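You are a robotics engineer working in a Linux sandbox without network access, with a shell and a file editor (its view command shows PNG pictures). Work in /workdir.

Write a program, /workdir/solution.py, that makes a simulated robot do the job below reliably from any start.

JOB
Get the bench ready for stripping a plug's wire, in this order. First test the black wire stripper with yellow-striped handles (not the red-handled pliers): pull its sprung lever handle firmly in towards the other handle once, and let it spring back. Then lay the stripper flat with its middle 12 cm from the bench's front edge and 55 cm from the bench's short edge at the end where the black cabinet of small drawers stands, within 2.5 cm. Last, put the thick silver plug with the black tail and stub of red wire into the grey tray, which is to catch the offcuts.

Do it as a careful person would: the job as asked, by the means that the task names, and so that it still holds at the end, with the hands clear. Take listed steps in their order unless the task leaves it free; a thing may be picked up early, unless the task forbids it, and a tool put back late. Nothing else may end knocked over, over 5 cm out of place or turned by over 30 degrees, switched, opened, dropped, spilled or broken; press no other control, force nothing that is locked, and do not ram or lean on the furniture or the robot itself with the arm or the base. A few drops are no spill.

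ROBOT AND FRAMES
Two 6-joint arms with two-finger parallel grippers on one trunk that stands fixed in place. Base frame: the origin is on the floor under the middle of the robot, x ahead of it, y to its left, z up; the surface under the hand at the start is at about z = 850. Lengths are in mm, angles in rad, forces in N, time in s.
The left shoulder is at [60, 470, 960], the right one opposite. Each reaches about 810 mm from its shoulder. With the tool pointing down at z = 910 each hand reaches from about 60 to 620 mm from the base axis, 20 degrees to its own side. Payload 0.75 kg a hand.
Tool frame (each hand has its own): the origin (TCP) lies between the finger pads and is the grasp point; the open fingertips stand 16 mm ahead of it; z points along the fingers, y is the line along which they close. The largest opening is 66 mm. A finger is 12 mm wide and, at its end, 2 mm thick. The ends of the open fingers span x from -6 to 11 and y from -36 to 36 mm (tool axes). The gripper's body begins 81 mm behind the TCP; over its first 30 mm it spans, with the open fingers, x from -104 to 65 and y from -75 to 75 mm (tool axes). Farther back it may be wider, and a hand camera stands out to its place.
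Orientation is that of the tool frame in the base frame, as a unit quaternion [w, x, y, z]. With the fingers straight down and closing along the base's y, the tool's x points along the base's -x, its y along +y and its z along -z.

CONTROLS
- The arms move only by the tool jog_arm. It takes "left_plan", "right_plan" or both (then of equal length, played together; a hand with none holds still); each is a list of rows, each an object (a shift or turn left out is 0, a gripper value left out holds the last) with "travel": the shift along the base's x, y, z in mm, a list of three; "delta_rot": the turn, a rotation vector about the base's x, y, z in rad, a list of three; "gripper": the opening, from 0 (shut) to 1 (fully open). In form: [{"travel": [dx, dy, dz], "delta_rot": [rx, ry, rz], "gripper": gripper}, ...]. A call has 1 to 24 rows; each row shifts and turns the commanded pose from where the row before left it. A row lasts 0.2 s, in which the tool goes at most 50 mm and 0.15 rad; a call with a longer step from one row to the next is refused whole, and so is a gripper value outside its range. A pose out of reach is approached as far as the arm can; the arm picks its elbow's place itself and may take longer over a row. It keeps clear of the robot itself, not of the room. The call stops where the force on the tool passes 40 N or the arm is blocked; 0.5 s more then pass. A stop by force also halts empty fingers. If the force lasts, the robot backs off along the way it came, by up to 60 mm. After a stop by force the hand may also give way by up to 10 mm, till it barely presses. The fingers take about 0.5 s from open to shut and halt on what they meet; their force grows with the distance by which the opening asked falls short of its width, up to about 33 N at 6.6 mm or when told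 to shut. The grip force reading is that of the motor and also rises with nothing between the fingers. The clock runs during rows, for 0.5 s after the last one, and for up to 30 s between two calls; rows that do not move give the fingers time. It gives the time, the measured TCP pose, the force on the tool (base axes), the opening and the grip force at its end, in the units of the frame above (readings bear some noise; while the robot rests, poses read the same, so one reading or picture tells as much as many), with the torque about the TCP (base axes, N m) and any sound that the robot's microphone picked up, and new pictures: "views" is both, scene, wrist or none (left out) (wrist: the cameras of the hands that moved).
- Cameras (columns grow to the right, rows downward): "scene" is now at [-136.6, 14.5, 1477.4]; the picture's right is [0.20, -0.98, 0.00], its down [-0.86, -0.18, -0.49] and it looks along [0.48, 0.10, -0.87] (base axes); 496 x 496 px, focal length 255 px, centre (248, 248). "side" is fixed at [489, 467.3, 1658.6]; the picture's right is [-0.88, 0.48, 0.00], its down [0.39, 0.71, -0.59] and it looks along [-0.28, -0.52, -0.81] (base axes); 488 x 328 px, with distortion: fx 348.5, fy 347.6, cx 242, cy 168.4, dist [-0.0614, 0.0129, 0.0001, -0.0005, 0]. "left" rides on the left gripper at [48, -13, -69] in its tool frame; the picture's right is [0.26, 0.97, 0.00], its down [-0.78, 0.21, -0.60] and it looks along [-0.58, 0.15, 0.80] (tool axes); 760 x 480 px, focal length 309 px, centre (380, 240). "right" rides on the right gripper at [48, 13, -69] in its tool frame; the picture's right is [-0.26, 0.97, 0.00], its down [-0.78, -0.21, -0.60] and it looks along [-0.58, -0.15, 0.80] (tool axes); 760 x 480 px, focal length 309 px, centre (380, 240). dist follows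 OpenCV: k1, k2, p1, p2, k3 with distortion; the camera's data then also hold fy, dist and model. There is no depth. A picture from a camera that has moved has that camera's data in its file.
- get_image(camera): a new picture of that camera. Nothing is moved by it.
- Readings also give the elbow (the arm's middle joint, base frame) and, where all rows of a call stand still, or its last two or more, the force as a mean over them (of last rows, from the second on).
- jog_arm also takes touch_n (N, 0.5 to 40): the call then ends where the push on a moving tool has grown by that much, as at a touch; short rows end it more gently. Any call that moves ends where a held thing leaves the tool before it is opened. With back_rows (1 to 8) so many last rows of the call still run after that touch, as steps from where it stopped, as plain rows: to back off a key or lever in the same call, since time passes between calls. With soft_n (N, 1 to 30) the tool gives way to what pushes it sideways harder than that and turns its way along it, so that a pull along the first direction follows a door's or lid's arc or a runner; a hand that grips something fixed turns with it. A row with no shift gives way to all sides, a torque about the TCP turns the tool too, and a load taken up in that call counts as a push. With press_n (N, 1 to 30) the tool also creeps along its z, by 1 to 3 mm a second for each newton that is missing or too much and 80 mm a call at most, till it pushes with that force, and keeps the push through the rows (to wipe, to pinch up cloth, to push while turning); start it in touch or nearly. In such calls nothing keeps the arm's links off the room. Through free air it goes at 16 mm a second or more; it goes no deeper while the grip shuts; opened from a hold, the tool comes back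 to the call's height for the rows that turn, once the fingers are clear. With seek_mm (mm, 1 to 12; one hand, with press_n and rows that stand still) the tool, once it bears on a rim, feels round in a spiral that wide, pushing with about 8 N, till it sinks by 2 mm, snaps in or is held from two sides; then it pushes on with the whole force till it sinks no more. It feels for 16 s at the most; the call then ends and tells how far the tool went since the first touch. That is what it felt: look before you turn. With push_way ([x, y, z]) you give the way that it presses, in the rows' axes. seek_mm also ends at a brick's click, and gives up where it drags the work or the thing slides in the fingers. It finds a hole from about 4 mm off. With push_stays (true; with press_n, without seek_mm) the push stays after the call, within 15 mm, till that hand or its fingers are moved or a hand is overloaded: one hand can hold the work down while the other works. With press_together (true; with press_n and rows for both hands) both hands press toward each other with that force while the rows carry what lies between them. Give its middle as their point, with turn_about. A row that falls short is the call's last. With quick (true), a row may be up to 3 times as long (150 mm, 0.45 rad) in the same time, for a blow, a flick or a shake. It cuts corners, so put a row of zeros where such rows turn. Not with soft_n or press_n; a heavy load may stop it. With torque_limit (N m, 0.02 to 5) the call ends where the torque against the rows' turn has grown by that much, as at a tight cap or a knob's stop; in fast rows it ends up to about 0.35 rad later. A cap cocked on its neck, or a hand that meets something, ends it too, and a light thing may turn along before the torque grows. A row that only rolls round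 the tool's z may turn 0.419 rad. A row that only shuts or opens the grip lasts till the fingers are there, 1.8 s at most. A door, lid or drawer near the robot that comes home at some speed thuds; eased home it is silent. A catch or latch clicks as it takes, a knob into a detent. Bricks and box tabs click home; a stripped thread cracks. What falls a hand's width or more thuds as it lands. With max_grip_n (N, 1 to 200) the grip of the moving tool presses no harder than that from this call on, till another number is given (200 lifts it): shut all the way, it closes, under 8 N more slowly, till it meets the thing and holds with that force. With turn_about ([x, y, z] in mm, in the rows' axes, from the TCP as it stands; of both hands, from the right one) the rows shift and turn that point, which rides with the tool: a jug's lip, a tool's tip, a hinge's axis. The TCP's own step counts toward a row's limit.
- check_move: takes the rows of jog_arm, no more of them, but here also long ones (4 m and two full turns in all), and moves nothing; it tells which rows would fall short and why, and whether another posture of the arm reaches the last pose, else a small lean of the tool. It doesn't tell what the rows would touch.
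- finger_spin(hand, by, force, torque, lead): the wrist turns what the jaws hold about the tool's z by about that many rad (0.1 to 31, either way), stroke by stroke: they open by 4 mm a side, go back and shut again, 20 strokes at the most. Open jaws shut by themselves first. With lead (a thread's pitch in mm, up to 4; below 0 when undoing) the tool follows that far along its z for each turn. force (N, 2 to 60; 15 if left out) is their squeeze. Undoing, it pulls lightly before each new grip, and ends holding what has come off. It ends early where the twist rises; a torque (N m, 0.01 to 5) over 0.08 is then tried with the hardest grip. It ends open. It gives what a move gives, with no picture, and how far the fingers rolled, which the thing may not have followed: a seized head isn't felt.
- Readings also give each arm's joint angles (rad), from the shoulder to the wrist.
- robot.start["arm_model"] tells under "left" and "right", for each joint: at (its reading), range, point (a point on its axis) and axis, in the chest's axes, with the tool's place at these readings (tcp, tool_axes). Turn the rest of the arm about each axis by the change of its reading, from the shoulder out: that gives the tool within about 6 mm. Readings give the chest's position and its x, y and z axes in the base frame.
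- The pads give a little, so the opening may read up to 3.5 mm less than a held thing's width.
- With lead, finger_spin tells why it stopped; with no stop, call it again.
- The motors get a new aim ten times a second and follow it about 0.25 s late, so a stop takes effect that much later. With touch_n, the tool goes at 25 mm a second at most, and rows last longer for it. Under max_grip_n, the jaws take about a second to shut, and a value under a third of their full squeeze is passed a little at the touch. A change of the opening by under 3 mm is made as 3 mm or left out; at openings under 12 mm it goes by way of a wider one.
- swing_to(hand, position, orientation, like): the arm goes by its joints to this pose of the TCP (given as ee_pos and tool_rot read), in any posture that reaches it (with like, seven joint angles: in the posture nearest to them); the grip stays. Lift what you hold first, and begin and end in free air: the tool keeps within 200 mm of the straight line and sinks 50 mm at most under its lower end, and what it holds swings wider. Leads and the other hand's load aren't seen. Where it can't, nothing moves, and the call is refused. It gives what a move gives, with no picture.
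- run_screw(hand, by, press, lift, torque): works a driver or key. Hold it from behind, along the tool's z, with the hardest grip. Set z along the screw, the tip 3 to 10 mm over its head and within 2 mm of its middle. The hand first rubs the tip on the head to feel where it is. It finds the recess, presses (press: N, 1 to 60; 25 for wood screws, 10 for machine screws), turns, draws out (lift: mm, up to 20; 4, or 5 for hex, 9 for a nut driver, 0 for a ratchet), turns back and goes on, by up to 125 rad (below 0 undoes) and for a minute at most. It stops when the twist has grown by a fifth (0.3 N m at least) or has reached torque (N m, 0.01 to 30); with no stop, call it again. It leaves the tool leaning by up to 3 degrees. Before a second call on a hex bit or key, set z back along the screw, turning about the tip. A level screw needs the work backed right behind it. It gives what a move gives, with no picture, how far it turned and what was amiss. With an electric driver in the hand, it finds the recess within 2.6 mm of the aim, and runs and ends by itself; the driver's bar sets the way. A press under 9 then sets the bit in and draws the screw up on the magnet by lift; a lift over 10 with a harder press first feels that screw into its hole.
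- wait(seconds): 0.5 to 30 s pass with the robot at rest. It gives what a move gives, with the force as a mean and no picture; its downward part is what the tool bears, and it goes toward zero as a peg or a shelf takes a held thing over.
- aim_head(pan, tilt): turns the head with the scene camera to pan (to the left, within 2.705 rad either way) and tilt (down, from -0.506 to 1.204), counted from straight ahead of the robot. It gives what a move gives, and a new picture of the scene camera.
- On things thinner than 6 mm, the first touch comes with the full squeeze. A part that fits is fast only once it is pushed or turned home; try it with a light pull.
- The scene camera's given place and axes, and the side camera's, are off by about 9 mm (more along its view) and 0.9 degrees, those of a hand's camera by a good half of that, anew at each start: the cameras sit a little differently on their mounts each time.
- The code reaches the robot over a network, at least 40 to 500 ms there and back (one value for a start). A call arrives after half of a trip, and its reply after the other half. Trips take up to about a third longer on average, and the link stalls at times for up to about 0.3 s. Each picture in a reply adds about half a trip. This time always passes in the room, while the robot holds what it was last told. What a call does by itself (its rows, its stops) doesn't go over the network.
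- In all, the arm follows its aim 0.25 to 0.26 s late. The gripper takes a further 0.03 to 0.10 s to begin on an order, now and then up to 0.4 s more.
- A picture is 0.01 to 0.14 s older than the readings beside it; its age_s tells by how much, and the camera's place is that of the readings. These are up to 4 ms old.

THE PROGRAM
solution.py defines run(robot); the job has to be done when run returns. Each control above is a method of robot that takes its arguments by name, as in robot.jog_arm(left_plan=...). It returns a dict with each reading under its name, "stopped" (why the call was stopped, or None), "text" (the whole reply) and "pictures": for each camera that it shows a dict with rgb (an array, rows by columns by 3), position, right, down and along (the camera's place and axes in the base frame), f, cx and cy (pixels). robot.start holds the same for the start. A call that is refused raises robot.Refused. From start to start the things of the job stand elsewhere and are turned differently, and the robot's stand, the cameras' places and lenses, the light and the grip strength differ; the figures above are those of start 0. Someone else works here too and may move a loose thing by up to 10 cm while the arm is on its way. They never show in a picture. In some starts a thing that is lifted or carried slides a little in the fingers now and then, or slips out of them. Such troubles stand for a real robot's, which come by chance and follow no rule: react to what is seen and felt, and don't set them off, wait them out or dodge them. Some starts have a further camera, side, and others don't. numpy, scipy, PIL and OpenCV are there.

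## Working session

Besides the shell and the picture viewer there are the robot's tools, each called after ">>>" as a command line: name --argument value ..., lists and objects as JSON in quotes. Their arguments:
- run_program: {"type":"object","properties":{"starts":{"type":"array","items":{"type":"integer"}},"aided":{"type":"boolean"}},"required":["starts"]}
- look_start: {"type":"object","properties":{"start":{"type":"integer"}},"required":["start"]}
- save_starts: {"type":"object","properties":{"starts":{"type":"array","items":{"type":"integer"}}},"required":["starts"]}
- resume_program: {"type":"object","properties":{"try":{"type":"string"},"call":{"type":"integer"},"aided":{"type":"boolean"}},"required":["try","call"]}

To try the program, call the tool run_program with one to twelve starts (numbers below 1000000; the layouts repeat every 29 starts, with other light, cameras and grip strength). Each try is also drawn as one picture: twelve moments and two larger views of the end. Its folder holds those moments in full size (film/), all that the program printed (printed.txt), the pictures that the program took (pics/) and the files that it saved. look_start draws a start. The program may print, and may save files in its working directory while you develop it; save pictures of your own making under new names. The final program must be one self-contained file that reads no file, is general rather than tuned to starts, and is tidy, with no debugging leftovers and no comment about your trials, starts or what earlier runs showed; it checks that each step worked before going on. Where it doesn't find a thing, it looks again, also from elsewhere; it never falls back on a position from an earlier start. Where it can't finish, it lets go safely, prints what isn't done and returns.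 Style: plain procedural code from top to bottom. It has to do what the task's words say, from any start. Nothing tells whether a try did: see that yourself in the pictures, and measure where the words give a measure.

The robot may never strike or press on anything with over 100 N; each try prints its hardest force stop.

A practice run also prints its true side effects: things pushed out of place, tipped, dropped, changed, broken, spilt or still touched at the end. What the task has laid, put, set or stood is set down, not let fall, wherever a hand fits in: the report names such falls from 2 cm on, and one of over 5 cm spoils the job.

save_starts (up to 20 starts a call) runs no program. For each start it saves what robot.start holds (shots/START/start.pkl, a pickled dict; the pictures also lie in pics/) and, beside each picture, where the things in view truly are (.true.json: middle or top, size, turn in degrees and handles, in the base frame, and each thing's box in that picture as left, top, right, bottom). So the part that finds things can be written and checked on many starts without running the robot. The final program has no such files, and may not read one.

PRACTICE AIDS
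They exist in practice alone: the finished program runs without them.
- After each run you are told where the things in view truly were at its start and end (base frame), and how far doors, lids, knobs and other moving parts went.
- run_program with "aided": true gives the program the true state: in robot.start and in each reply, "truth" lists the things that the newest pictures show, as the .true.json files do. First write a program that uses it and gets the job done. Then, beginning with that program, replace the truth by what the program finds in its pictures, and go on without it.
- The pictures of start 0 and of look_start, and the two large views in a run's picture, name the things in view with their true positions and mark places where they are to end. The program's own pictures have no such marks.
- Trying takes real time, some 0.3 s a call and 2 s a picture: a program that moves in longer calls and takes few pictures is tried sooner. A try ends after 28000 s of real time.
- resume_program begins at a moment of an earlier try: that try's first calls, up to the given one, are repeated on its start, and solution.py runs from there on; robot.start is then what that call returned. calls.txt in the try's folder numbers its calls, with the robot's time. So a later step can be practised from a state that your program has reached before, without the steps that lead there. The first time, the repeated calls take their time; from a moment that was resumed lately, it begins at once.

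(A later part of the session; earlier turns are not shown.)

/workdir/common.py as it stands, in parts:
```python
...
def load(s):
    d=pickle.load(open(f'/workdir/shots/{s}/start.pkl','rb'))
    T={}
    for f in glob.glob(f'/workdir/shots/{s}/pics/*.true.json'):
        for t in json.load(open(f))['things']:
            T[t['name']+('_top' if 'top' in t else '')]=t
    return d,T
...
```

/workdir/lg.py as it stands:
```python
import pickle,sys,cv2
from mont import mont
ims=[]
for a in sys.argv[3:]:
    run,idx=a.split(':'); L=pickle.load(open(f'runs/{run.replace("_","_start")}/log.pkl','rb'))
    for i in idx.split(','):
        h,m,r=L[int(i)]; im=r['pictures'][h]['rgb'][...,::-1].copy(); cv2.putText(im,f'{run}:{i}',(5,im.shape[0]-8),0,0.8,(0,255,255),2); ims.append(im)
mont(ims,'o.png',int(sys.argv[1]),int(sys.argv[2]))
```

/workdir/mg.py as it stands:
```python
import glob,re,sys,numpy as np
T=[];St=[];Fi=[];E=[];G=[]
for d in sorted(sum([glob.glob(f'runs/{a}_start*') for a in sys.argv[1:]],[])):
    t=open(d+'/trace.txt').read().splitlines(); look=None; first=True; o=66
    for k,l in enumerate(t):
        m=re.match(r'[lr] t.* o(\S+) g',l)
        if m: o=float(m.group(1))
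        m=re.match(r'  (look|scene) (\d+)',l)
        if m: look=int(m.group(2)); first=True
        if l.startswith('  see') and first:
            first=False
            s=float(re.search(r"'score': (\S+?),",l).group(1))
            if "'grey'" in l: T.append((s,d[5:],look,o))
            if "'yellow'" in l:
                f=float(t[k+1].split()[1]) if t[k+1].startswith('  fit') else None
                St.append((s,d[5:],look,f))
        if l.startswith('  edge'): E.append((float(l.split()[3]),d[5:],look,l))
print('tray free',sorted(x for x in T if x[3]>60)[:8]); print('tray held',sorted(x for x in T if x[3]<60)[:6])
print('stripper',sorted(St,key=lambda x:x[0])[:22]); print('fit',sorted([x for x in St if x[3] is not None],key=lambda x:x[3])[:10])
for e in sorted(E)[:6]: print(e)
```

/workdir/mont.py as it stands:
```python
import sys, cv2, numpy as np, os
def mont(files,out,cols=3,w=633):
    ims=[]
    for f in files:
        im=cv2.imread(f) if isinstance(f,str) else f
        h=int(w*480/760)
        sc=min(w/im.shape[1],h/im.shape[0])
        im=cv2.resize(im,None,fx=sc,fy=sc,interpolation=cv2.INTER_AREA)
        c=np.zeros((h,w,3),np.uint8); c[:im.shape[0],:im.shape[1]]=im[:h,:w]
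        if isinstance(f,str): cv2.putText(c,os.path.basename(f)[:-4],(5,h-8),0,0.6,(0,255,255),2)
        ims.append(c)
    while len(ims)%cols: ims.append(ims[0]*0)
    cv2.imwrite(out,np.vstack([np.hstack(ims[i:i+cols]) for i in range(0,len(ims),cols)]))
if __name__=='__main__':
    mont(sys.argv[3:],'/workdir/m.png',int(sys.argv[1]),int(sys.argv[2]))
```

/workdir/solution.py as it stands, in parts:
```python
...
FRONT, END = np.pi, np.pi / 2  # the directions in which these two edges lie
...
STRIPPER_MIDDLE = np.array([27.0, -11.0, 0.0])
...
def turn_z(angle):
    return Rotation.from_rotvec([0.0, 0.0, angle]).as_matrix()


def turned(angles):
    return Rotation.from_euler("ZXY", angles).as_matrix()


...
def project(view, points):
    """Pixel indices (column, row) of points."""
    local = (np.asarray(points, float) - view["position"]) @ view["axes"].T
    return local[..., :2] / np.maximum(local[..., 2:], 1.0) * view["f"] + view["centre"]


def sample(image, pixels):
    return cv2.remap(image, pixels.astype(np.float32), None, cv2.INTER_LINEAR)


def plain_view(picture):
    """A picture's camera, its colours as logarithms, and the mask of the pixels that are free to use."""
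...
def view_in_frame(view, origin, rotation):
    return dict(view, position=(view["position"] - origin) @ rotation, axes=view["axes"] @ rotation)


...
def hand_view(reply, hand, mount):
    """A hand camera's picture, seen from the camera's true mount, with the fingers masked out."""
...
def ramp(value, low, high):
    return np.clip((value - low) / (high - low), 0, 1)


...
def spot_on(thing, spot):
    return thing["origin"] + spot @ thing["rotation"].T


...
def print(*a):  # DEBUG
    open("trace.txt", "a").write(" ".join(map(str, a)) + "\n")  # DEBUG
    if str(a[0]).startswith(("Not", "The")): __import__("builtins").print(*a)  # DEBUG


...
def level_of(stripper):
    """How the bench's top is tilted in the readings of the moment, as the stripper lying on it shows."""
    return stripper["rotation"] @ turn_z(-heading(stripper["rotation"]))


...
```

```bash
cd /workdir && python sm.py 013 | cut -c1-220 | tail -22; python mg.py 013 | cut -c1-600;  grep -v "^  look" runs/013_start142/trace.txt | cut -c1-125 | awk 'NR>8' | grep -n "see\|fit\|shift\|Done\|guess\|stopped\|g[23][0-9]" | cut -c1-120 | head -150
```

```text
   r wmax 554 Fmax 26 held z (48, 16) sq []
   fits [0.81, 0.89, 0.89, 0.92]
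== runs/013_start142 OK
  shifts ['[ 52 -196 0 ]', '[-48 -1 0 ]', '[57 0 0 ]', '[3 1 0 ]', '[-49 3 0 ]', '[56 5 0 ]', '[5 4 0 ]'] ends ['ends [[31.0, 5.0], [-33.0, 0.0]] 0.84 0.8'] scenes 4 looks 43
   l wmax 552 Fmax 25 held z (41, 54) sq ['46.2/33']
   r wmax 554 Fmax 27 held z (49, 14) sq []
   fits [0.72, 0.75, 0.81, 0.81]
== runs/013_start144 OK
  shifts ['[-101 -206 0 ]', '[9 2 0 ]', '[8 3 0 ]'] ends ['ends [[-33.0, 15.0], [30.0, 6.0]] 0.88 0.61'] scenes 4 looks 23
   l wmax 554 Fmax 25 held z (29, 13) sq ['46.6/32']
   r wmax 469 Fmax 17 held z (43, 12) sq []
   fits [0.75, 0.86, 0.94, 0.97]
== runs/013_start153 OK
  shifts ['[ -26 -213 0 ]', '[ 2 -3 0 ]', '[ 2 -3 0 ]'] ends ['ends [[32.0, 1.0], [-32.0, 5.0]] 0.73 0.9'] scenes 4 looks 23
   l wmax 554 Fmax 22 held z (34, 11) sq ['47.5/32']
   r wmax 559 Fmax 30 held z (48, 17) sq []
   fits [0.78, 0.92, 0.92, 0.94]
== runs/013_start169 OK
  shifts ['[ 76 -148 0 ]', '[ 3 -4 0 ]', '[ 2 -5 0 ]'] ends ['ends [[-24.0, 8.0], [40.0, 3.0]] 0.89 0.67'] scenes 4 looks 24
   l wmax 544 Fmax 24 held z (32, 11) sq ['46.3/28']
   r wmax 554 Fmax 25 held z (47, 17) sq []
   fits [0.75, 0.78, 0.78, 0.83]
tray free [(0.79, '013_start133', 23, 66.0), (0.79, '013_start140', 16, 66.0), (0.8, '013_start111', 27, 65.5), (0.8, '013_start142', 26, 65.9), (0.8, '013_start144', 16, 65.9), (0.81, '013_start111', 20, 66.1), (0.81, '013_start140', 23, 66.0), (0.81, '013_start142', 33, 65.9)]
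tray held [(0.28, '013_start133', 21, 18.4), (0.31, '013_start142', 31, 18.2), (0.31, '013_start153', 21, 16.6), (0.32, '013_start144', 21, 18.1), (0.33, '013_start111', 25, 18.5), (0.33, '013_start137', 32, 18.1)]
stripper [(0.2, '013_start111', 4, 0.28), (0.38, '013_start137', 16, 0.61), (0.43, '013_start169', 4, 0.75), (0.49, '013_start144', 5, 0.75), (0.49, '013_start169', 6, 0.78), (0.5, '013_start137', 13, 0.78), (0.51, '013_start137', 5, 0.83), (0.51, '013_start137', 6, 0.89), (0.53, '013_start133', 5, 0.83), (0.53, '013_start169', 7, 0.78), (0.54, '013_start144', 6, 0.86), (0.55, '013_start137', 4, 0.94), (0.55, '013_start140', 5, 0.81), (0.55, '013_start169', 5, 0.83), (0.57, '013_start111', 9, 0.75), (0.57, '013_start133', 6, 0.94), (0.57, '013_start137', 11, 0.92), (0.57, '013_start144', 4, 0.
fit [(0.2, '013_start111', 4, 0.28), (0.38, '013_start137', 16, 0.61), (0.62, '013_start142', 5, 0.72), (0.57, '013_start111', 9, 0.75), (0.59, '013_start142', 3, 0.75), (0.49, '013_start144', 5, 0.75), (0.43, '013_start169', 4, 0.75), (0.5, '013_start137', 13, 0.78), (0.64, '013_start153', 5, 0.78), (0.49, '013_start169', 6, 0.78)]
(0.28, '013_start142', 23, '  edge 3.1 116.1 0.28 169.1 0.49')
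(0.32, '013_start142', 46, '  edge 3.1 114.9 0.32 166.9 0.46')
(0.34, '013_start142', 7, '  edge 1.6 353.1 0.34 353.1 0.34')
(0.34, '013_start142', 18, '  edge 3.1 62.7 0.34 126.7 0.36')
(0.36, '013_start142', 41, '  edge 3.1 63.8 0.36 128.8 0.36')
(0.41, '013_start142', 45, '  edge 1.6 554.2 0.41 630.2 0.48')
2:  see [312. 207.] 76 {'score': 0.62, 'dark': 0.64, 'shaded': 0.62, 'yellow': 0.59}
3:  fit 0.92 [311.4 206.4 856.3] [76.4  1.3  3.3]
5:  see [319. 212.] 80 {'score': 0.59, 'dark': 0.59, 'shaded': 0.69, 'yellow': 0.5}
6:  fit 0.75 [315.  212.3 854.9] [77.1 -1.1  5.4]
8:  see [319. 212.] 80 {'score': 0.61, 'dark': 0.66, 'shaded': 0.66, 'yellow': 0.5}
9:  fit 0.81 [317.5 215.9 854.1] [78.4 -0.9  2.9]
14:  see [321. 218.] 80 {'score': 0.62, 'dark': 0.71, 'shaded': 0.65, 'yellow': 0.51}
15:  fit 0.72 [319.7 218.1 853.9] [78.8 -0.4  2.7]
16:l t32 [331.1 274.2 867.7] [-101.    1.   -3.] err  w345 F11 Fz11 o46.2 g33  ['heardclick, thud']
20:  see [319. 210.] 84 {'score': 0.6, 'dark': 0.69, 'shaded': 0.63, 'yellow': 0.48}
21:  fit 0.83 [318.1 214.7 854.8] [82.4 -0.5  3.4]
22:Done: testing the stripper's lever
25:  see [308. 195.] 80 {'score': 0.63, 'dark': 0.65, 'shaded': 0.67, 'yellow': 0.56}
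26:  fit 0.97 [306.6 197.6 858.6] [79.6 -0.5  2.2]
29:  see [316. 205.] 84 {'score': 0.64, 'dark': 0.66, 'shaded': 0.66, 'yellow': 0.61}
30:  fit 0.97 [311.1 204.6 853.7] [80.8 -0.4  2.9]
32:shift [  52.3904454  -196.92010814    0.        ]
34:  see [315. 207.] 84 {'score': 0.69, 'dark': 0.71, 'shaded': 0.76, 'yellow': 0.6}
35:  fit 0.94 [311.7 207.2 853.6] [81.2  0.5  3.5]
37:  see [318. 211.] 84 {'score': 0.63, 'dark': 0.71, 'shaded': 0.65, 'yellow': 0.53}
38:  fit 0.81 [314.6 211.9 853.1] [81.2  1.7  3.9]
40:  see [319. 214.] 84 {'score': 0.64, 'dark': 0.75, 'shaded': 0.63, 'yellow': 0.54}
41:  fit 0.81 [317.6 214.8 852.3] [82.9  0.3  2.9]
47:l t68 [305.9 259.7 867.2] [-86.  -1.  -3.] err  w337 F7 Fz6 o11.6 g33  
48:l t70 [299.9 263.9 871.6] [-86.  -3.  -1.] err [ -6.    4.2 -15.6] w340 F12 Fz-12 o11.6 g33  
49:l t71 [306.1 260.  887.2] [-86.  -1.  -3.] err [0.2 0.3 0. ] w345 F12 Fz-12 o11.6 g33  
50:l t72 [320.5 207.3 899.2] [-80.   0.  -4.] err [ 2.8 -0.3 10. ] w383 F16 Fz-2 o11.6 g32  
51:l t74 [328.8 156.1 888.3] [-74.  -1.  -2.] err [-0.5  0.9 -0.9] w427 F18 Fz-3 o11.6 g33  
52:l t75 [341.8 103.  887.6] [-68.  -1.  -2.] err [ 0.9  0.2 -1.6] w473 F19 Fz-3 o11.6 g33  
53:l t76 [352.6  49.6 888.2] [-62.  -1.  -3.] err [ 0.  -0.7 -1. ] w519 F24 Fz-4 o11.6 g33  
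54:l t78 [354.2  46.9 884.6] [-62.  -1.  -3.] err [ 1.6 -3.4  5.4] w520 F5 Fz5 o11.6 g33  
55:l t79 [351.8  49.4 875.1] [-62.  -1.  -3.] err [-0.8 -0.9 -0.5] w516 F9 Fz5 o11.6 g33  
56:l t80 [352.9  49.5 868.9] [-62.  -1.  -3.] err [ 0.3 -0.8  1.7] w515 F11 Fz7 o11.6 g33  
57:l t81 [352.9  49.6 868.4] [-62.  -1.  -3.] err [ 0.3 -0.7  1.2] w514 F13 Fz10 o11.6 g33  
63:  see [360. -14.] 104 {'score': 0.69, 'dark': 0.75, 'shaded': 0.73, 'yellow': 0.6}
64:  fit 1.0 [355.6  -1.1 865.1] [104.    1.7   1.7]
67:  see [372.   0.] 104 {'score': 0.7, 'dark': 0.76, 'shaded': 0.73, 'yellow': 0.6}
68:  fit 1.0 [370.4   4.2 857.7] [104.7   1.9   1.7]
70:shift [-48.25425637  -1.28890533   0.        ]
72:  see [376.   6.] 108 {'score': 0.74, 'dark': 0.74, 'shaded': 0.81, 'yellow': 0.66}
73:  fit 1.0 [371.9   7.  852.2] [105.6   0.7   1.3]
75:  see [378.  11.] 108 {'score': 0.74, 'dark': 0.77, 'shaded': 0.81, 'yellow': 0.64}
76:  fit 0.94 [374.3  10.2 851.7] [105.8   1.2   1.6]
78:  see [380.  12.] 108 {'score': 0.73, 'dark': 0.8, 'shaded': 0.71, 'yellow': 0.67}
79:  fit 0.89 [377.   12.7 851.7] [106.3   1.5   1.6]
86:l t116 [348.   48.9 868. ] [-63.  -2.  -1.] err  w518 F15 Fz3 o11.6 g33  
87:l t117 [346.3  52.4 874.1] [-63.  -2.   0.] err [ -1.7   3.5 -13.9] w521 F19 Fz-5 o11.6 g33  
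88:l t118 [348.   50.3 877.8] [-63.  -2.   0.] err [  0.    1.4 -10.2] w523 F13 Fz-10 o11.6 g33  
89:l t119 [349.2  48.8 884.7] [-62.  -2.  -1.] err [ 1.2 -0.1 -3.3] w523 F11 Fz-8 o11.6 g33  
90:l t120 [349.4  48.  889.4] [-63.  -2.  -2.] err [ 1.4 -0.9  1.4] w524 F14 Fz-6 o11.6 g33  
91:l t122 [301.3  45.8 895. ] [-62.  -2.  -2.] err [ 1.7 -1.4  5. ] w501 F25 Fz-2 o11.6 g33  
92:l t123 [300.4  46.9 890.5] [-62.  -2.  -2.] err [0.1 0.3 4.5] w498 F21 Fz-0 o11.6 g33  
93:l t124 [300.   46.6 887.9] [-62.  -2.  -2.] err [ 0.2 -0.4  6.4] w496 F14 Fz1 o11.6 g33  
94:l t125 [298.9  46.1 886.4] [-62.  -2.  -2.] err [-0.7 -1.1  7.5] w495 F8 Fz4 o11.6 g32  
95:l t126 [298.4  47.4 879.4] [-62.  -2.  -1.] err [-1.2  0.2  2. ] w495 F3 Fz3 o11.6 g33  
96:l t127 [299.6  46.2 870.7] [-62.  -2.  -1.] err [-0.  -1.   0.3] w494 F7 Fz5 o11.6 g33  
97:l t128 [300.   47.  868.1] [-62.  -2.  -1.] err [ 0.4 -0.2  0.1] w494 F5 Fz5 o11.6 g33  
103:  see [305. -17.] 104 {'score': 0.7, 'dark': 0.75, 'shaded': 0.73, 'yellow': 0.6}
104:  fit 1.0 [301.7  -4.2 864.8] [104.5   2.    1.4]
107:  see [317.  -1.] 104 {'score': 0.67, 'dark': 0.68, 'shaded': 0.72, 'yellow': 0.61}
108:  fit 1.0 [316.8   2.3 857. ] [105.    2.2   1.2]
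110:shift [57.28683133  0.64685481  0.        ]
112:  see [321.   6.] 108 {'score': 0.74, 'dark': 0.79, 'shaded': 0.8, 'yellow': 0.61}
113:  fit 1.0 [318.4   4.3 851.3] [105.8   0.8   1.3]
115:  see [324.   8.] 108 {'score': 0.74, 'dark': 0.83, 'shaded': 0.79, 'yellow': 0.6}
116:  fit 0.97 [322.3   7.2 851.4] [106.2   1.2   1.2]
118:  see [326.  11.] 108 {'score': 0.73, 'dark': 0.83, 'shaded': 0.74, 'yellow': 0.63}
119:  fit 0.86 [325.1   9.4 851.3] [106.7   1.6   1.2]
125:l t162 [295.8  45.1 868. ] [-62.  -2.  -1.] err  w495 F11 Fz5 o11.6 g33  
126:l t163 [294.   50.  872.5] [-62.  -2.   1.] err [ -1.8   4.9 -15.5] w497 F14 Fz-6 o11.6 g33  
127:l t164 [296.2  46.6 877.8] [-62.  -2.   0.] err [  0.4   1.5 -10.2] w500 F11 Fz-10 o11.6 g33  
128:l t166 [298.   44.5 888.9] [-62.  -2.  -1.] err [ 2.2 -0.6  0.9] w501 F13 Fz-6 o11.6 g33  
129:l t167 [323.9  42.8 907.5] [-62.  -2.  -3.] err [-1.6 -2.2 17.5] w512 F23 Fz-5 o11.6 g33  
130:l t168 [352.4  46.3 890.4] [-62.  -2.  -1.] err [-0.7  0.7  0.4] w528 F25 Fz-4 o11.6 g33  
131:l t169 [354.   44.  885.2] [-62.  -2.  -1.] err [ 1.  -1.7  3.8] w529 F5 Fz4 o11.6 g33  
132:l t170 [354.7  43.7 877.8] [-62.  -2.  -1.] err [ 1.6 -1.9  1.6] w528 F8 Fz6 o11.6 g33  
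133:l t171 [354.1  46.3 868.3] [-62.  -2.  -1.] err [ 1.   0.7 -0.5] w525 F9 Fz6 o11.6 g33  
139:  see [361. -14.] 104 {'score': 0.69, 'dark': 0.75, 'shaded': 0.75, 'yellow': 0.56}
140:  fit 1.0 [357.9  -5.2 865.5] [104.5   1.9   1.6]
143:  see [375.  -6.] 104 {'score': 0.7, 'dark': 0.74, 'shaded': 0.74, 'yellow': 0.6}
144:  fit 1.0 [373.1  -0.3 858.9] [105.2   2.8   1.7]
146:shift [3.86067469 1.9919166  0.        ]
147:Done: laying the stripper at its place
150:  guess [ 438. -225.] 0.8
152:  see [ 454. -246.] 88 {'score': 0.85, 'grey': 0.85}
154:  see [ 452. -249.] 92 {'score': 0.8, 'grey': 0.8}
157:  guess [508. -68.] 0.49
159:  see [526. -80.] 136 {'score': 0.78, 'black': 0.87, 'red': 0.6, 'silver': 0.86}
161:  see [524. -80.] 136 {'score': 0.75, 'black': 0.87, 'red': 0.54, 'silver': 0.83}
163:  see [522. -82.] 136 {'score': 0.73, 'black': 0.82, 'red': 0.55, 'silver': 0.82}
171:r t227 [532.7 -97.8 872.2] [-44.  19.  -4.] err  w544 F7 Fz5 o18.4 g33  
172:r t229 [ 528.4 -100.1  883.7] [-44.  17.  -4.] err [ -4.3  -2.3 -24.5] w550 F12 Fz-7 o18.4 g33  
173:r t230 [531.8 -97.1 899.4] [-44.  18.  -4.] err [-0.9  0.7 -8.8] w553 F9 Fz-9 o18.4 g33  
174:r t231 [533.8 -95.3 914. ] [-44.  20.  -4.] err [1.1 2.5 5.8] w554 F27 Fz-0 o18.4 g33  
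175:r t233 [ 515.5 -140.3  914.4] [-10.  16.  -2.] err [1.8 1.  4.1] w538 F16 Fz-4 o18.4 g33  
176:r t235 [ 493.  -185.9  913.2] [24. 11. -4.] err [-0.7  1.3  2.9] w522 F23 Fz-0 o18.2 g33  
177:r t237 [ 473.5 -233.2  913.8] [58.  7. -4.] err [-0.1 -0.   3.5] w500 F24 Fz-1 o18.2 g33  
178:r t239 [ 454.2 -279.3  913.6] [92.  1. -5.] err [ 0.6 -0.2  3.3] w460 F20 Fz-0 o18.2 g33  
179:  see [ 454. -249.] 84 {'score': 0.31, 'grey': 0.31}
180:r t242 [ 454.5 -233.   921.4] [84. -2. -4.] err [-1.1 -3.3 11.1] w475 F18 Fz-3 o18.2 g33  
181:r t243 [ 458.2 -229.7  905. ] [84. -1. -4.] err [3.  1.3 4.7] w474 F7 Fz5 o18.2 g33  
182:r t244 [ 454.4 -230.1  896.9] [84. -0. -4.] err [-0.9  0.4  0.9] w472 F7 Fz6 o18.2 g33  
183:r t245 [ 455.  -229.4  886.4] [84.  0. -4.] err [-0.6  0.3 -1.5] w472 F5 Fz5 o18.2 g33  
184:r t246 [ 456.3 -229.1  878.5] [84.  0. -4.] err [0.7 0.6 1.1] w471 F7 Fz6 o18.2 g33  
185:r t247 [ 455.4 -229.2  874.8] [84. -0. -4.] err [-0.2  0.5 -0.5] w469 F10 Fz8 o18.4 g33  
190:  see [ 454. -249.] 88 {'score': 0.89, 'grey': 0.89}
192:  see [ 452. -248.] 92 {'score': 0.81, 'grey': 0.81}
194:Done: putting the plug into the tray
197:  see [361. -16.] 104 {'score': 0.71, 'dark': 0.75, 'shaded': 0.76, 'yellow': 0.6}
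198:  fit 1.0 [358.   -6.9 865.8] [104.6   2.    1.8]
201:  see [373.  -2.] 104 {'score': 0.7, 'dark': 0.74, 'shaded': 0.75, 'yellow': 0.61}
202:  fit 1.0 [373.1  -0.1 857.8] [105.1   2.5   2. ]
204:shift [-49.59168952   3.37458277   0.        ]
206:  see [377.   4.] 108 {'score': 0.75, 'dark': 0.8, 'shaded': 0.83, 'yellow': 0.62}
207:  fit 1.0 [374.3   2.8 852.9] [105.9   0.8   1.4]
209:  see [380.   7.] 108 {'score': 0.78, 'dark': 0.81, 'shaded': 0.83, 'yellow': 0.69}
210:  fit 1.0 [377.3   5.6 852.1] [106.3   0.6   1.7]
212:  see [381.  10.] 108 {'score': 0.73, 'dark': 0.83, 'shaded': 0.71, 'yellow': 0.65}
213:  fit 0.89 [379.5   8.3 851.8] [106.5   1.6   1.7]
220:l t292 [349.9  44.2 868.2] [-63.  -2.  -1.] err  w522 F9 Fz6 o11.6 g33  
221:l t294 [348.1  48.1 873.3] [-63.  -2.   0.] err [ -1.8   3.9 -14.9] w525 F18 Fz-5 o11.6 g33  
222:l t295 [349.8  45.  878.2] [-63.  -2.  -0.] err [ -0.1   0.8 -10. ] w528 F12 Fz-10 o11.6 g33  
223:l t296 [349.3  43.4 884.7] [-63.  -2.  -1.] err [-0.6 -0.8 -3.5] w528 F9 Fz-9 o11.6 g33  
224:l t297 [350.5  42.8 889.9] [-63.  -2.  -2.] err [ 0.6 -1.4  1.7] w528 F21 Fz-3 o11.6 g32  
225:l t298 [303.5  47.3 896.2] [-62.  -1.  -2.] err [3.3 0.2 6. ] w500 F24 Fz-2 o11.6 g33  
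226:l t300 [302.2  47.4 892.6] [-62.  -1.  -2.] err [0.5 0.2 5.4] w497 F19 Fz-0 o11.6 g33  
227:l t301 [300.6  46.1 890.4] [-62.  -2.  -3.] err [-0.3 -1.   6.8] w496 F9 Fz2 o11.6 g33  
228:l t302 [299.8  46.2 888.7] [-62.  -2.  -3.] err [-0.7 -0.9  7.3] w495 F4 Fz2 o11.6 g33  
229:l t303 [298.9  48.2 877.7] [-62.  -2.  -1.] err [-1.3  1.1 -2. ] w496 F14 Fz-0 o11.6 g32  
230:l t304 [300.3  45.6 870.8] [-62.  -2.  -1.] err [ 0.1 -1.5  2.1] w496 F5 Fz5 o11.6 g33  
231:l t305 [301.2  45.9 868.3] [-62.  -2.  -1.] err [ 1.  -1.2  0.1] w495 F8 Fz5 o11.6 g33  
237:  see [306. -16.] 104 {'score': 0.69, 'dark': 0.75, 'shaded': 0.74, 'yellow': 0.58}
238:  fit 1.0 [303.3  -6.7 864.6] [104.1   2.2   1.6]
241:  see [320.  -4.] 104 {'score': 0.69, 'dark': 0.71, 'shaded': 0.74, 'yellow': 0.61}
242:  fit 1.0 [318.5   0.2 856.3] [104.8   2.2   0.7]
244:shift [56.2218114   5.37692867  0.        ]
246:  see [324.   2.] 108 {'score': 0.73, 'dark': 0.73, 'shaded': 0.79, 'yellow': 0.66}
247:  fit 1.0 [320.4   1.7 851.4] [105.6   0.5   1.1]
249:  see [326.   6.] 108 {'score': 0.74, 'dark': 0.81, 'shaded': 0.77, 'yellow': 0.64}
250:  fit 1.0 [323.7   5.2 851.5] [106.    1.1   1.4]
252:  see [330.   7.] 108 {'score': 0.72, 'dark': 0.81, 'shaded': 0.68, 'yellow': 0.65}
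253:  fit 0.89 [326.8   7.4 851.5] [106.4   1.7   1.3]
259:l t339 [296.8  42.7 868.3] [-63.  -2.  -1.] err  w497 F16 Fz12 o11.6 g33  
260:l t340 [294.9  47.6 871.2] [-63.  -2.   1.] err [ -1.9   4.9 -17.1] w499 F14 Fz-6 o11.6 g33  
261:l t342 [298.2  45.  878.2] [-63.  -2.   1.] err [  1.4   2.3 -10.1] w503 F11 Fz-11 o11.6 g33  
262:l t342 [299.1  42.1 890.2] [-63.  -2.  -1.] err [ 2.3 -0.6  1.9] w503 F15 Fz-5 o11.6 g33  
263:l t344 [349.6  44.8 908.6] [-62.  -2.  -3.] err [-3.3 -2.7 18.3] w525 F24 Fz-4 o11.6 g33  
264:l t345 [351.3  46.7 893.4] [-62.  -2.  -2.] err [-0.1  0.5  0.1] w525 F24 Fz-3 o11.6 g34  
265:l t346 [353.2  46.9 885.2] [-62.  -2.  -1.] err [ 0.8 -0.2  0.8] w526 F19 Fz-1 o11.6 g33  
266:l t348 [355.5  46.4 879.1] [-62.  -2.  -1.] err [ 2.6 -1.1  2.9] w526 F5 Fz2 o11.6 g33  
```

```bash
cd /workdir && grep -B3 "edge" runs/013_start142/trace.txt | grep "look\|edge\|scene" | paste - - | head -20;  python lg.py 2 760 013_142:13,23,45,7
```

```text
  scene 0	  edge 3.1 250.0 0.65 250.0 0.65
  edge 1.6 598.0 0.62 598.0 0.62	Done: finding the bench's edges
  look 7	  edge 1.6 353.1 0.34 353.1 0.34
  look 8	  edge 3.1 67.6 0.44 67.6 0.44
  look 12	  edge 1.6 548.7 0.46 623.7 0.47
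  look 13	  edge 3.1 168.3 0.48 168.3 0.48
  look 17	  edge 1.6 550.6 0.5 624.6 0.51
  look 18	  edge 3.1 62.7 0.34 126.7 0.36
  look 22	  edge 1.6 552.0 0.5 552.0 0.5
  look 23	  edge 3.1 116.1 0.28 169.1 0.49
  look 35	  edge 1.6 553.4 0.49 553.4 0.49
  look 36	  edge 3.1 169.6 0.51 169.6 0.51
  look 40	  edge 1.6 555.4 0.44 630.4 0.5
  look 41	  edge 3.1 63.8 0.36 128.8 0.36
  look 45	  edge 1.6 554.2 0.41 630.2 0.48
  look 46	  edge 3.1 114.9 0.32 166.9 0.46
```

View /workdir/o.png

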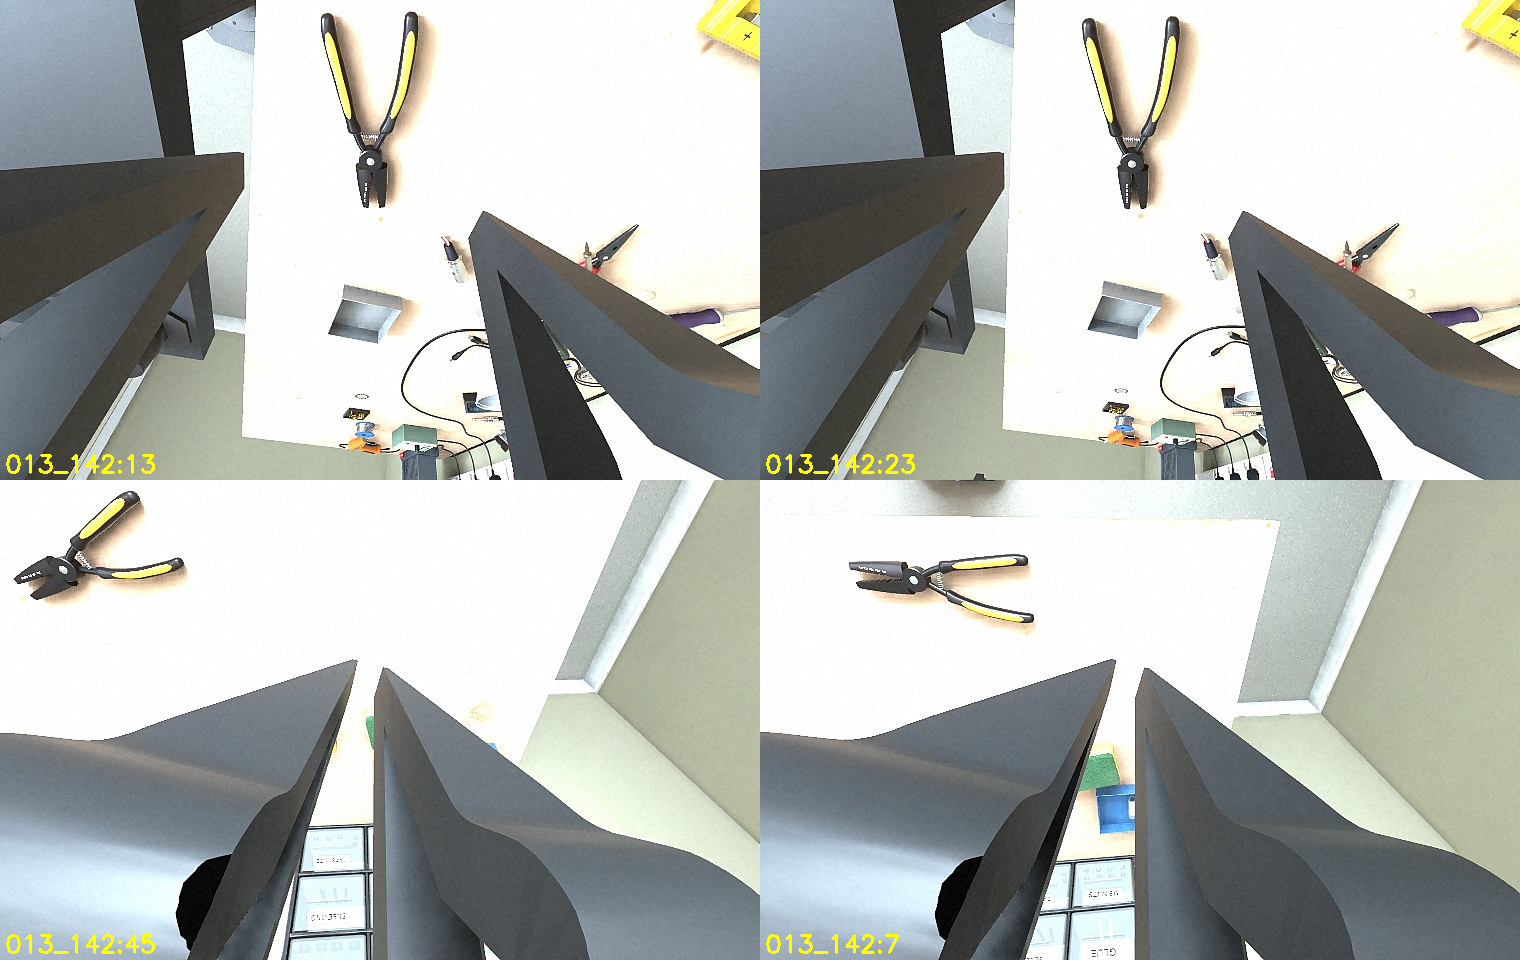

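```bash
cd /workdir && cat > t25.py <<'E'
import pickle,sys,glob,re
from solution import *
from builtins import print
from multiprocessing import Pool
cv2.setNumThreads(1)
V=[(0,0,1),(0.3,225,252),(0.4,210,252),(0.3,240,252),(0.5,225,252)]
def profile(view, point, direction, low, high, blur, var):
    red=np.exp(view["light"][...,0])-12
    tone = (view["light"].mean(2) + view["light"][..., 0] - view["light"][..., 2]+var[0]*ramp(red,var[1],var[2])).astype(np.float32)
    outs, alongs = np.arange(low - 20, high + 20, 1.0), np.arange(-200, 201, 4.0)
    grid = np.stack(np.meshgrid(outs, alongs, [0.0], indexing="ij"), -1)[:, :, 0]
    scores = np.zeros(len(outs) - 40)
    for angle in direction + np.radians(np.arange(-9, 9.1, 0.5)):
        pixels = project(view, point + grid @ turn_z(angle).T)
        values, seen = sample(tone, pixels), sample(view["free"], pixels) > 0.99
        if seen.any(): values=np.maximum(values,np.percentile(values[seen],85)-0.62)
        falls = []
        for gap in (blur, 15):
            both = np.roll(seen, gap, 0) & np.roll(seen, -gap, 0)
            fall = np.tanh(2 * (np.roll(values, gap, 0) - np.roll(values, -gap, 0))) * both
            falls.append(fall.sum(1) / (both.sum(1) + 8))
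        scores = np.maximum(scores, gaussian_filter1d(np.minimum(falls[0], 1.5 * falls[1]), blur / 2)[20:-20])
    return outs[20:-20],scores
def job(d):
    t=open(d+'/trace.txt').read().splitlines(); L=pickle.load(open(d+'/log.pkl','rb')); R=[]
    for k,l in enumerate(t):
        if l.startswith(('  look','  scene')): idx=int(l.split()[1])
        if l.startswith('  fit'): nums=[float(x) for x in re.findall(r'-?\d+\.?\d*',l)]
        if l.startswith('  edge'):
            h,m,r=L[idx]; dirn=FRONT if l.split()[1]=='3.1' else END; c=float(l.split()[2])
            if d.endswith('013_start142') and idx in (13,36): c=116
            for var in V:
                if h=='scene':
                    v=plain_view(r['pictures']['scene'])
                    if dirn==FRONT: o,s=profile(v,np.array([500.,0,850]),FRONT,50,450,5,var); ahead=c
                    else: o,s=profile(v,np.array([700-ahead,0,850]),END,350,900,7,var)
                else:
                    v=hand_view(r,h,m); seen={'origin':np.array(nums[1:4]),'rotation':turned(np.radians(nums[4:7]))}
                    v=view_in_frame(v,spot_on(seen,STRIPPER_MIDDLE),level_of(seen))
                    o,s=profile(v,np.zeros(3),dirn,c-110,c+100,3,var)
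                P=find_peaks(s,prominence=0.06)[0]
                near=[p for p in P if abs(o[p]-c)<7]; inner=[p for p in P if o[p]<=c-7]; outer=[p for p in P if o[p]>=c+7]
                b=lambda Q: max(Q,key=lambda p:s[p]) if Q else None
                f=lambda p: (0,0) if p is None else (round(float(s[p]),2),int(o[p]-c))
                R.append((var,h,l.split()[1],d[5:],idx,f(b(near)),f(b(inner)),f(b(outer))))
    return R
if __name__=='__main__':
    with Pool(2) as p: R=sum(p.map(job,sorted(sum([glob.glob(f'runs/{a}_start*') for a in sys.argv[1:]],[]))),[])
    pickle.dump(R,open('t25.pkl','wb'))
    for var in V:
      print('#####',var)
      for h in ('scene','left'):
        for dn in ('3.1','1.6'):
            Q=[r[3:] for r in R if r[:3]==(var,h,dn)]; print(h,dn,len(Q),'bias',np.mean([r[2][1] for r in Q]).round(1))
            print('  weakest',sorted(Q,key=lambda r:r[2][0])[:2]); print('  inner',sorted(Q,key=lambda r:-r[3][0])[:2])
E
time python t25.py 009 010 011 012 013 | sed 's/_start/_/g'
```

```text
##### (0, 0, 1)
scene 3.1 43 bias 0.0
  weakest [('010_101', 0, (0.46, 0), (0, 0), (0.4, 35)), ('010_103', 0, (0.51, 0), (0.09, -170), (0.3, 19))]
  inner [('011_111', 0, (0.6, 0), (0.2, -28), (0.29, 83)), ('013_111', 0, (0.6, 0), (0.2, -28), (0.28, 83))]
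scene 1.6 43 bias 0.0
  weakest [('011_119', 0, (0.47, 0), (0.11, -248), (0.23, 34)), ('011_114', 0, (0.48, 0), (0.1, -235), (0, 0))]
  inner [('012_122', 0, (0.63, 0), (0.17, -301), (0, 0)), ('012_126', 0, (0.73, 0), (0.16, -244), (0, 0))]
left 3.1 147 bias 0.5
  weakest [('013_142', 36, (0.25, 0), (0, 0), (0.51, 54)), ('013_142', 13, (0.26, -2), (0, 0), (0.48, 52))]
  inner [('013_142', 18, (0.34, 0), (0.24, -80), (0.36, 64)), ('013_142', 41, (0.36, 0), (0.24, -74), (0.36, 65))]
left 1.6 147 bias 0.0
  weakest [('013_142', 7, (0.34, 0), (0, 0), (0, 0)), ('013_142', 45, (0.41, 0), (0, 0), (0.48, 76))]
  inner [('009_11', 7, (0.69, 1), (0, 0), (0, 0)), ('009_11', 12, (0.69, 0), (0, 0), (0, 0))]
##### (0.3, 225, 252)
scene 3.1 43 bias -0.2
  weakest [('012_127', 0, (0, 0), (0.47, -7), (0, 0)), ('013_153', 0, (0, 0), (0.5, -14), (0, 0))]
  inner [('013_153', 0, (0, 0), (0.5, -14), (0, 0)), ('012_127', 0, (0, 0), (0.47, -7), (0, 0))]
scene 1.6 43 bias -0.0
  weakest [('011_114', 0, (0.48, 0), (0.1, -235), (0, 0)), ('011_118', 0, (0.53, 0), (0.15, -246), (0, 0))]
  inner [('012_120', 0, (0.68, 1), (0.2, -240), (0, 0)), ('009_21', 0, (0.69, 0), (0.19, -239), (0, 0))]
left 3.1 147 bias 0.3
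  weakest [('013_142', 36, (0.5, 0), (0, 0), (0.45, 54)), ('013_142', 13, (0.51, -2), (0, 0), (0.42, 52))]
  inner [('013_142', 18, (0.6, 0), (0.24, -85), (0.18, 64)), ('013_142', 8, (0.65, 0), (0.23, -66), (0, 0))]
left 1.6 147 bias -0.1
  weakest [('009_24', 7, (0.57, 0), (0, 0), (0, 0)), ('013_142', 7, (0.57, 1), (0, 0), (0, 0))]
  inner [('009_11', 7, (0.7, 1), (0, 0), (0, 0)), ('009_11', 12, (0.72, -1), (0, 0), (0, 0))]
##### (0.4, 210, 252)
scene 3.1 43 bias -0.3
  weakest [('009_6', 0, (0, 0), (0.5, -10), (0, 0)), ('012_127', 0, (0, 0), (0.57, -10), (0, 0))]
  inner [('012_127', 0, (0, 0), (0.57, -10), (0, 0)), ('009_6', 0, (0, 0), (0.5, -10), (0, 0))]
scene 1.6 43 bias -0.3
  weakest [('011_114', 0, (0.49, 0), (0, 0), (0, 0)), ('011_118', 0, (0.57, -1), (0.16, -242), (0, 0))]
  inner [('012_126', 0, (0.73, 0), (0.23, -250), (0, 0)), ('012_128', 0, (0.72, 0), (0.21, -184), (0, 0))]
left 3.1 147 bias 0.3
  weakest [('013_142', 36, (0.5, 0), (0, 0), (0.46, 54)), ('013_142', 13, (0.51, -2), (0, 0), (0.43, 52))]
  inner [('013_142', 18, (0.62, 0), (0.26, -86), (0.18, 64)), ('013_142', 41, (0.64, 1), (0.25, -88), (0.14, 65))]
left 1.6 147 bias -0.2
  weakest [('009_24', 7, (0.57, 0), (0, 0), (0, 0)), ('013_169', 8, (0.57, -1), (0, 0), (0, 0))]
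  inner [('009_11', 7, (0.7, 1), (0, 0), (0, 0)), ('009_11', 12, (0.72, -1), (0, 0), (0, 0))]
##### (0.3, 240, 252)
scene 3.1 43 bias -0.1
  weakest [('013_153', 0, (0, 0), (0.5, -14), (0, 0)), ('009_24', 0, (0.45, 0), (0.41, -13), (0, 0))]
  inner [('013_153', 0, (0, 0), (0.5, -14), (0, 0)), ('009_24', 0, (0.45, 0), (0.41, -13), (0, 0))]
scene 1.6 43 bias 0.0
  weakest [('011_114', 0, (0.48, 0), (0.1, -235), (0, 0)), ('011_118', 0, (0.51, 0), (0.12, -240), (0, 0))]
  inner [('012_120', 0, (0.67, 1), (0.22, -243), (0, 0)), ('010_106', 0, (0.69, 0), (0.2, -228), (0, 0))]
left 3.1 147 bias 0.3
  weakest [('011_113', 12, (0.49, 0), (0, 0), (0, 0)), ('011_113', 17, (0.53, 0), (0, 0), (0, 0))]
  inner [('013_142', 8, (0.65, 0), (0.23, -66), (0, 0)), ('013_142', 18, (0.6, 0), (0.23, -85), (0.16, 64))]
left 1.6 147 bias -0.1
  weakest [('009_24', 7, (0.56, 1), (0, 0), (0, 0)), ('013_142', 7, (0.57, 1), (0, 0), (0, 0))]
  inner [('009_11', 7, (0.7, 1), (0.12, -95), (0, 0)), ('009_11', 12, (0.72, -1), (0.12, -97), (0, 0))]
##### (0.5, 225, 252)
scene 3.1 43 bias -0.4
  weakest [('009_24', 0, (0, 0), (0.57, -14), (0, 0)), ('012_127', 0, (0, 0), (0.59, -11), (0, 0))]
  inner [('013_153', 0, (0, 0), (0.67, -14), (0, 0)), ('012_127', 0, (0, 0), (0.59, -11), (0, 0))]
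scene 1.6 43 bias -0.2
  weakest [('011_114', 0, (0.48, 0), (0.1, -235), (0, 0)), ('011_118', 0, (0.54, 0), (0.17, -247), (0, 0))]
  inner [('009_11', 0, (0.62, 0), (0.26, -141), (0, 0)), ('012_120', 0, (0.69, 1), (0.24, -240), (0, 0))]
left 3.1 147 bias 0.2
  weakest [('011_113', 12, (0.48, 0), (0, 0), (0, 0)), ('010_105', 9, (0.5, 0), (0, 0), (0, 0))]
  inner [('013_142', 18, (0.67, 0), (0.26, -88), (0, 0)), ('013_142', 41, (0.68, 1), (0.26, -89), (0, 0))]
left 1.6 147 bias -0.2
  weakest [('009_24', 7, (0.57, 0), (0, 0), (0, 0)), ('013_169', 8, (0.57, -1), (0, 0), (0, 0))]
  inner [('009_11', 7, (0.7, 0), (0, 0), (0, 0)), ('009_11', 12, (0.72, -1), (0, 0), (0, 0))]
real	2m7.595s
user	3m40.065s
sys	0m3.996s
```

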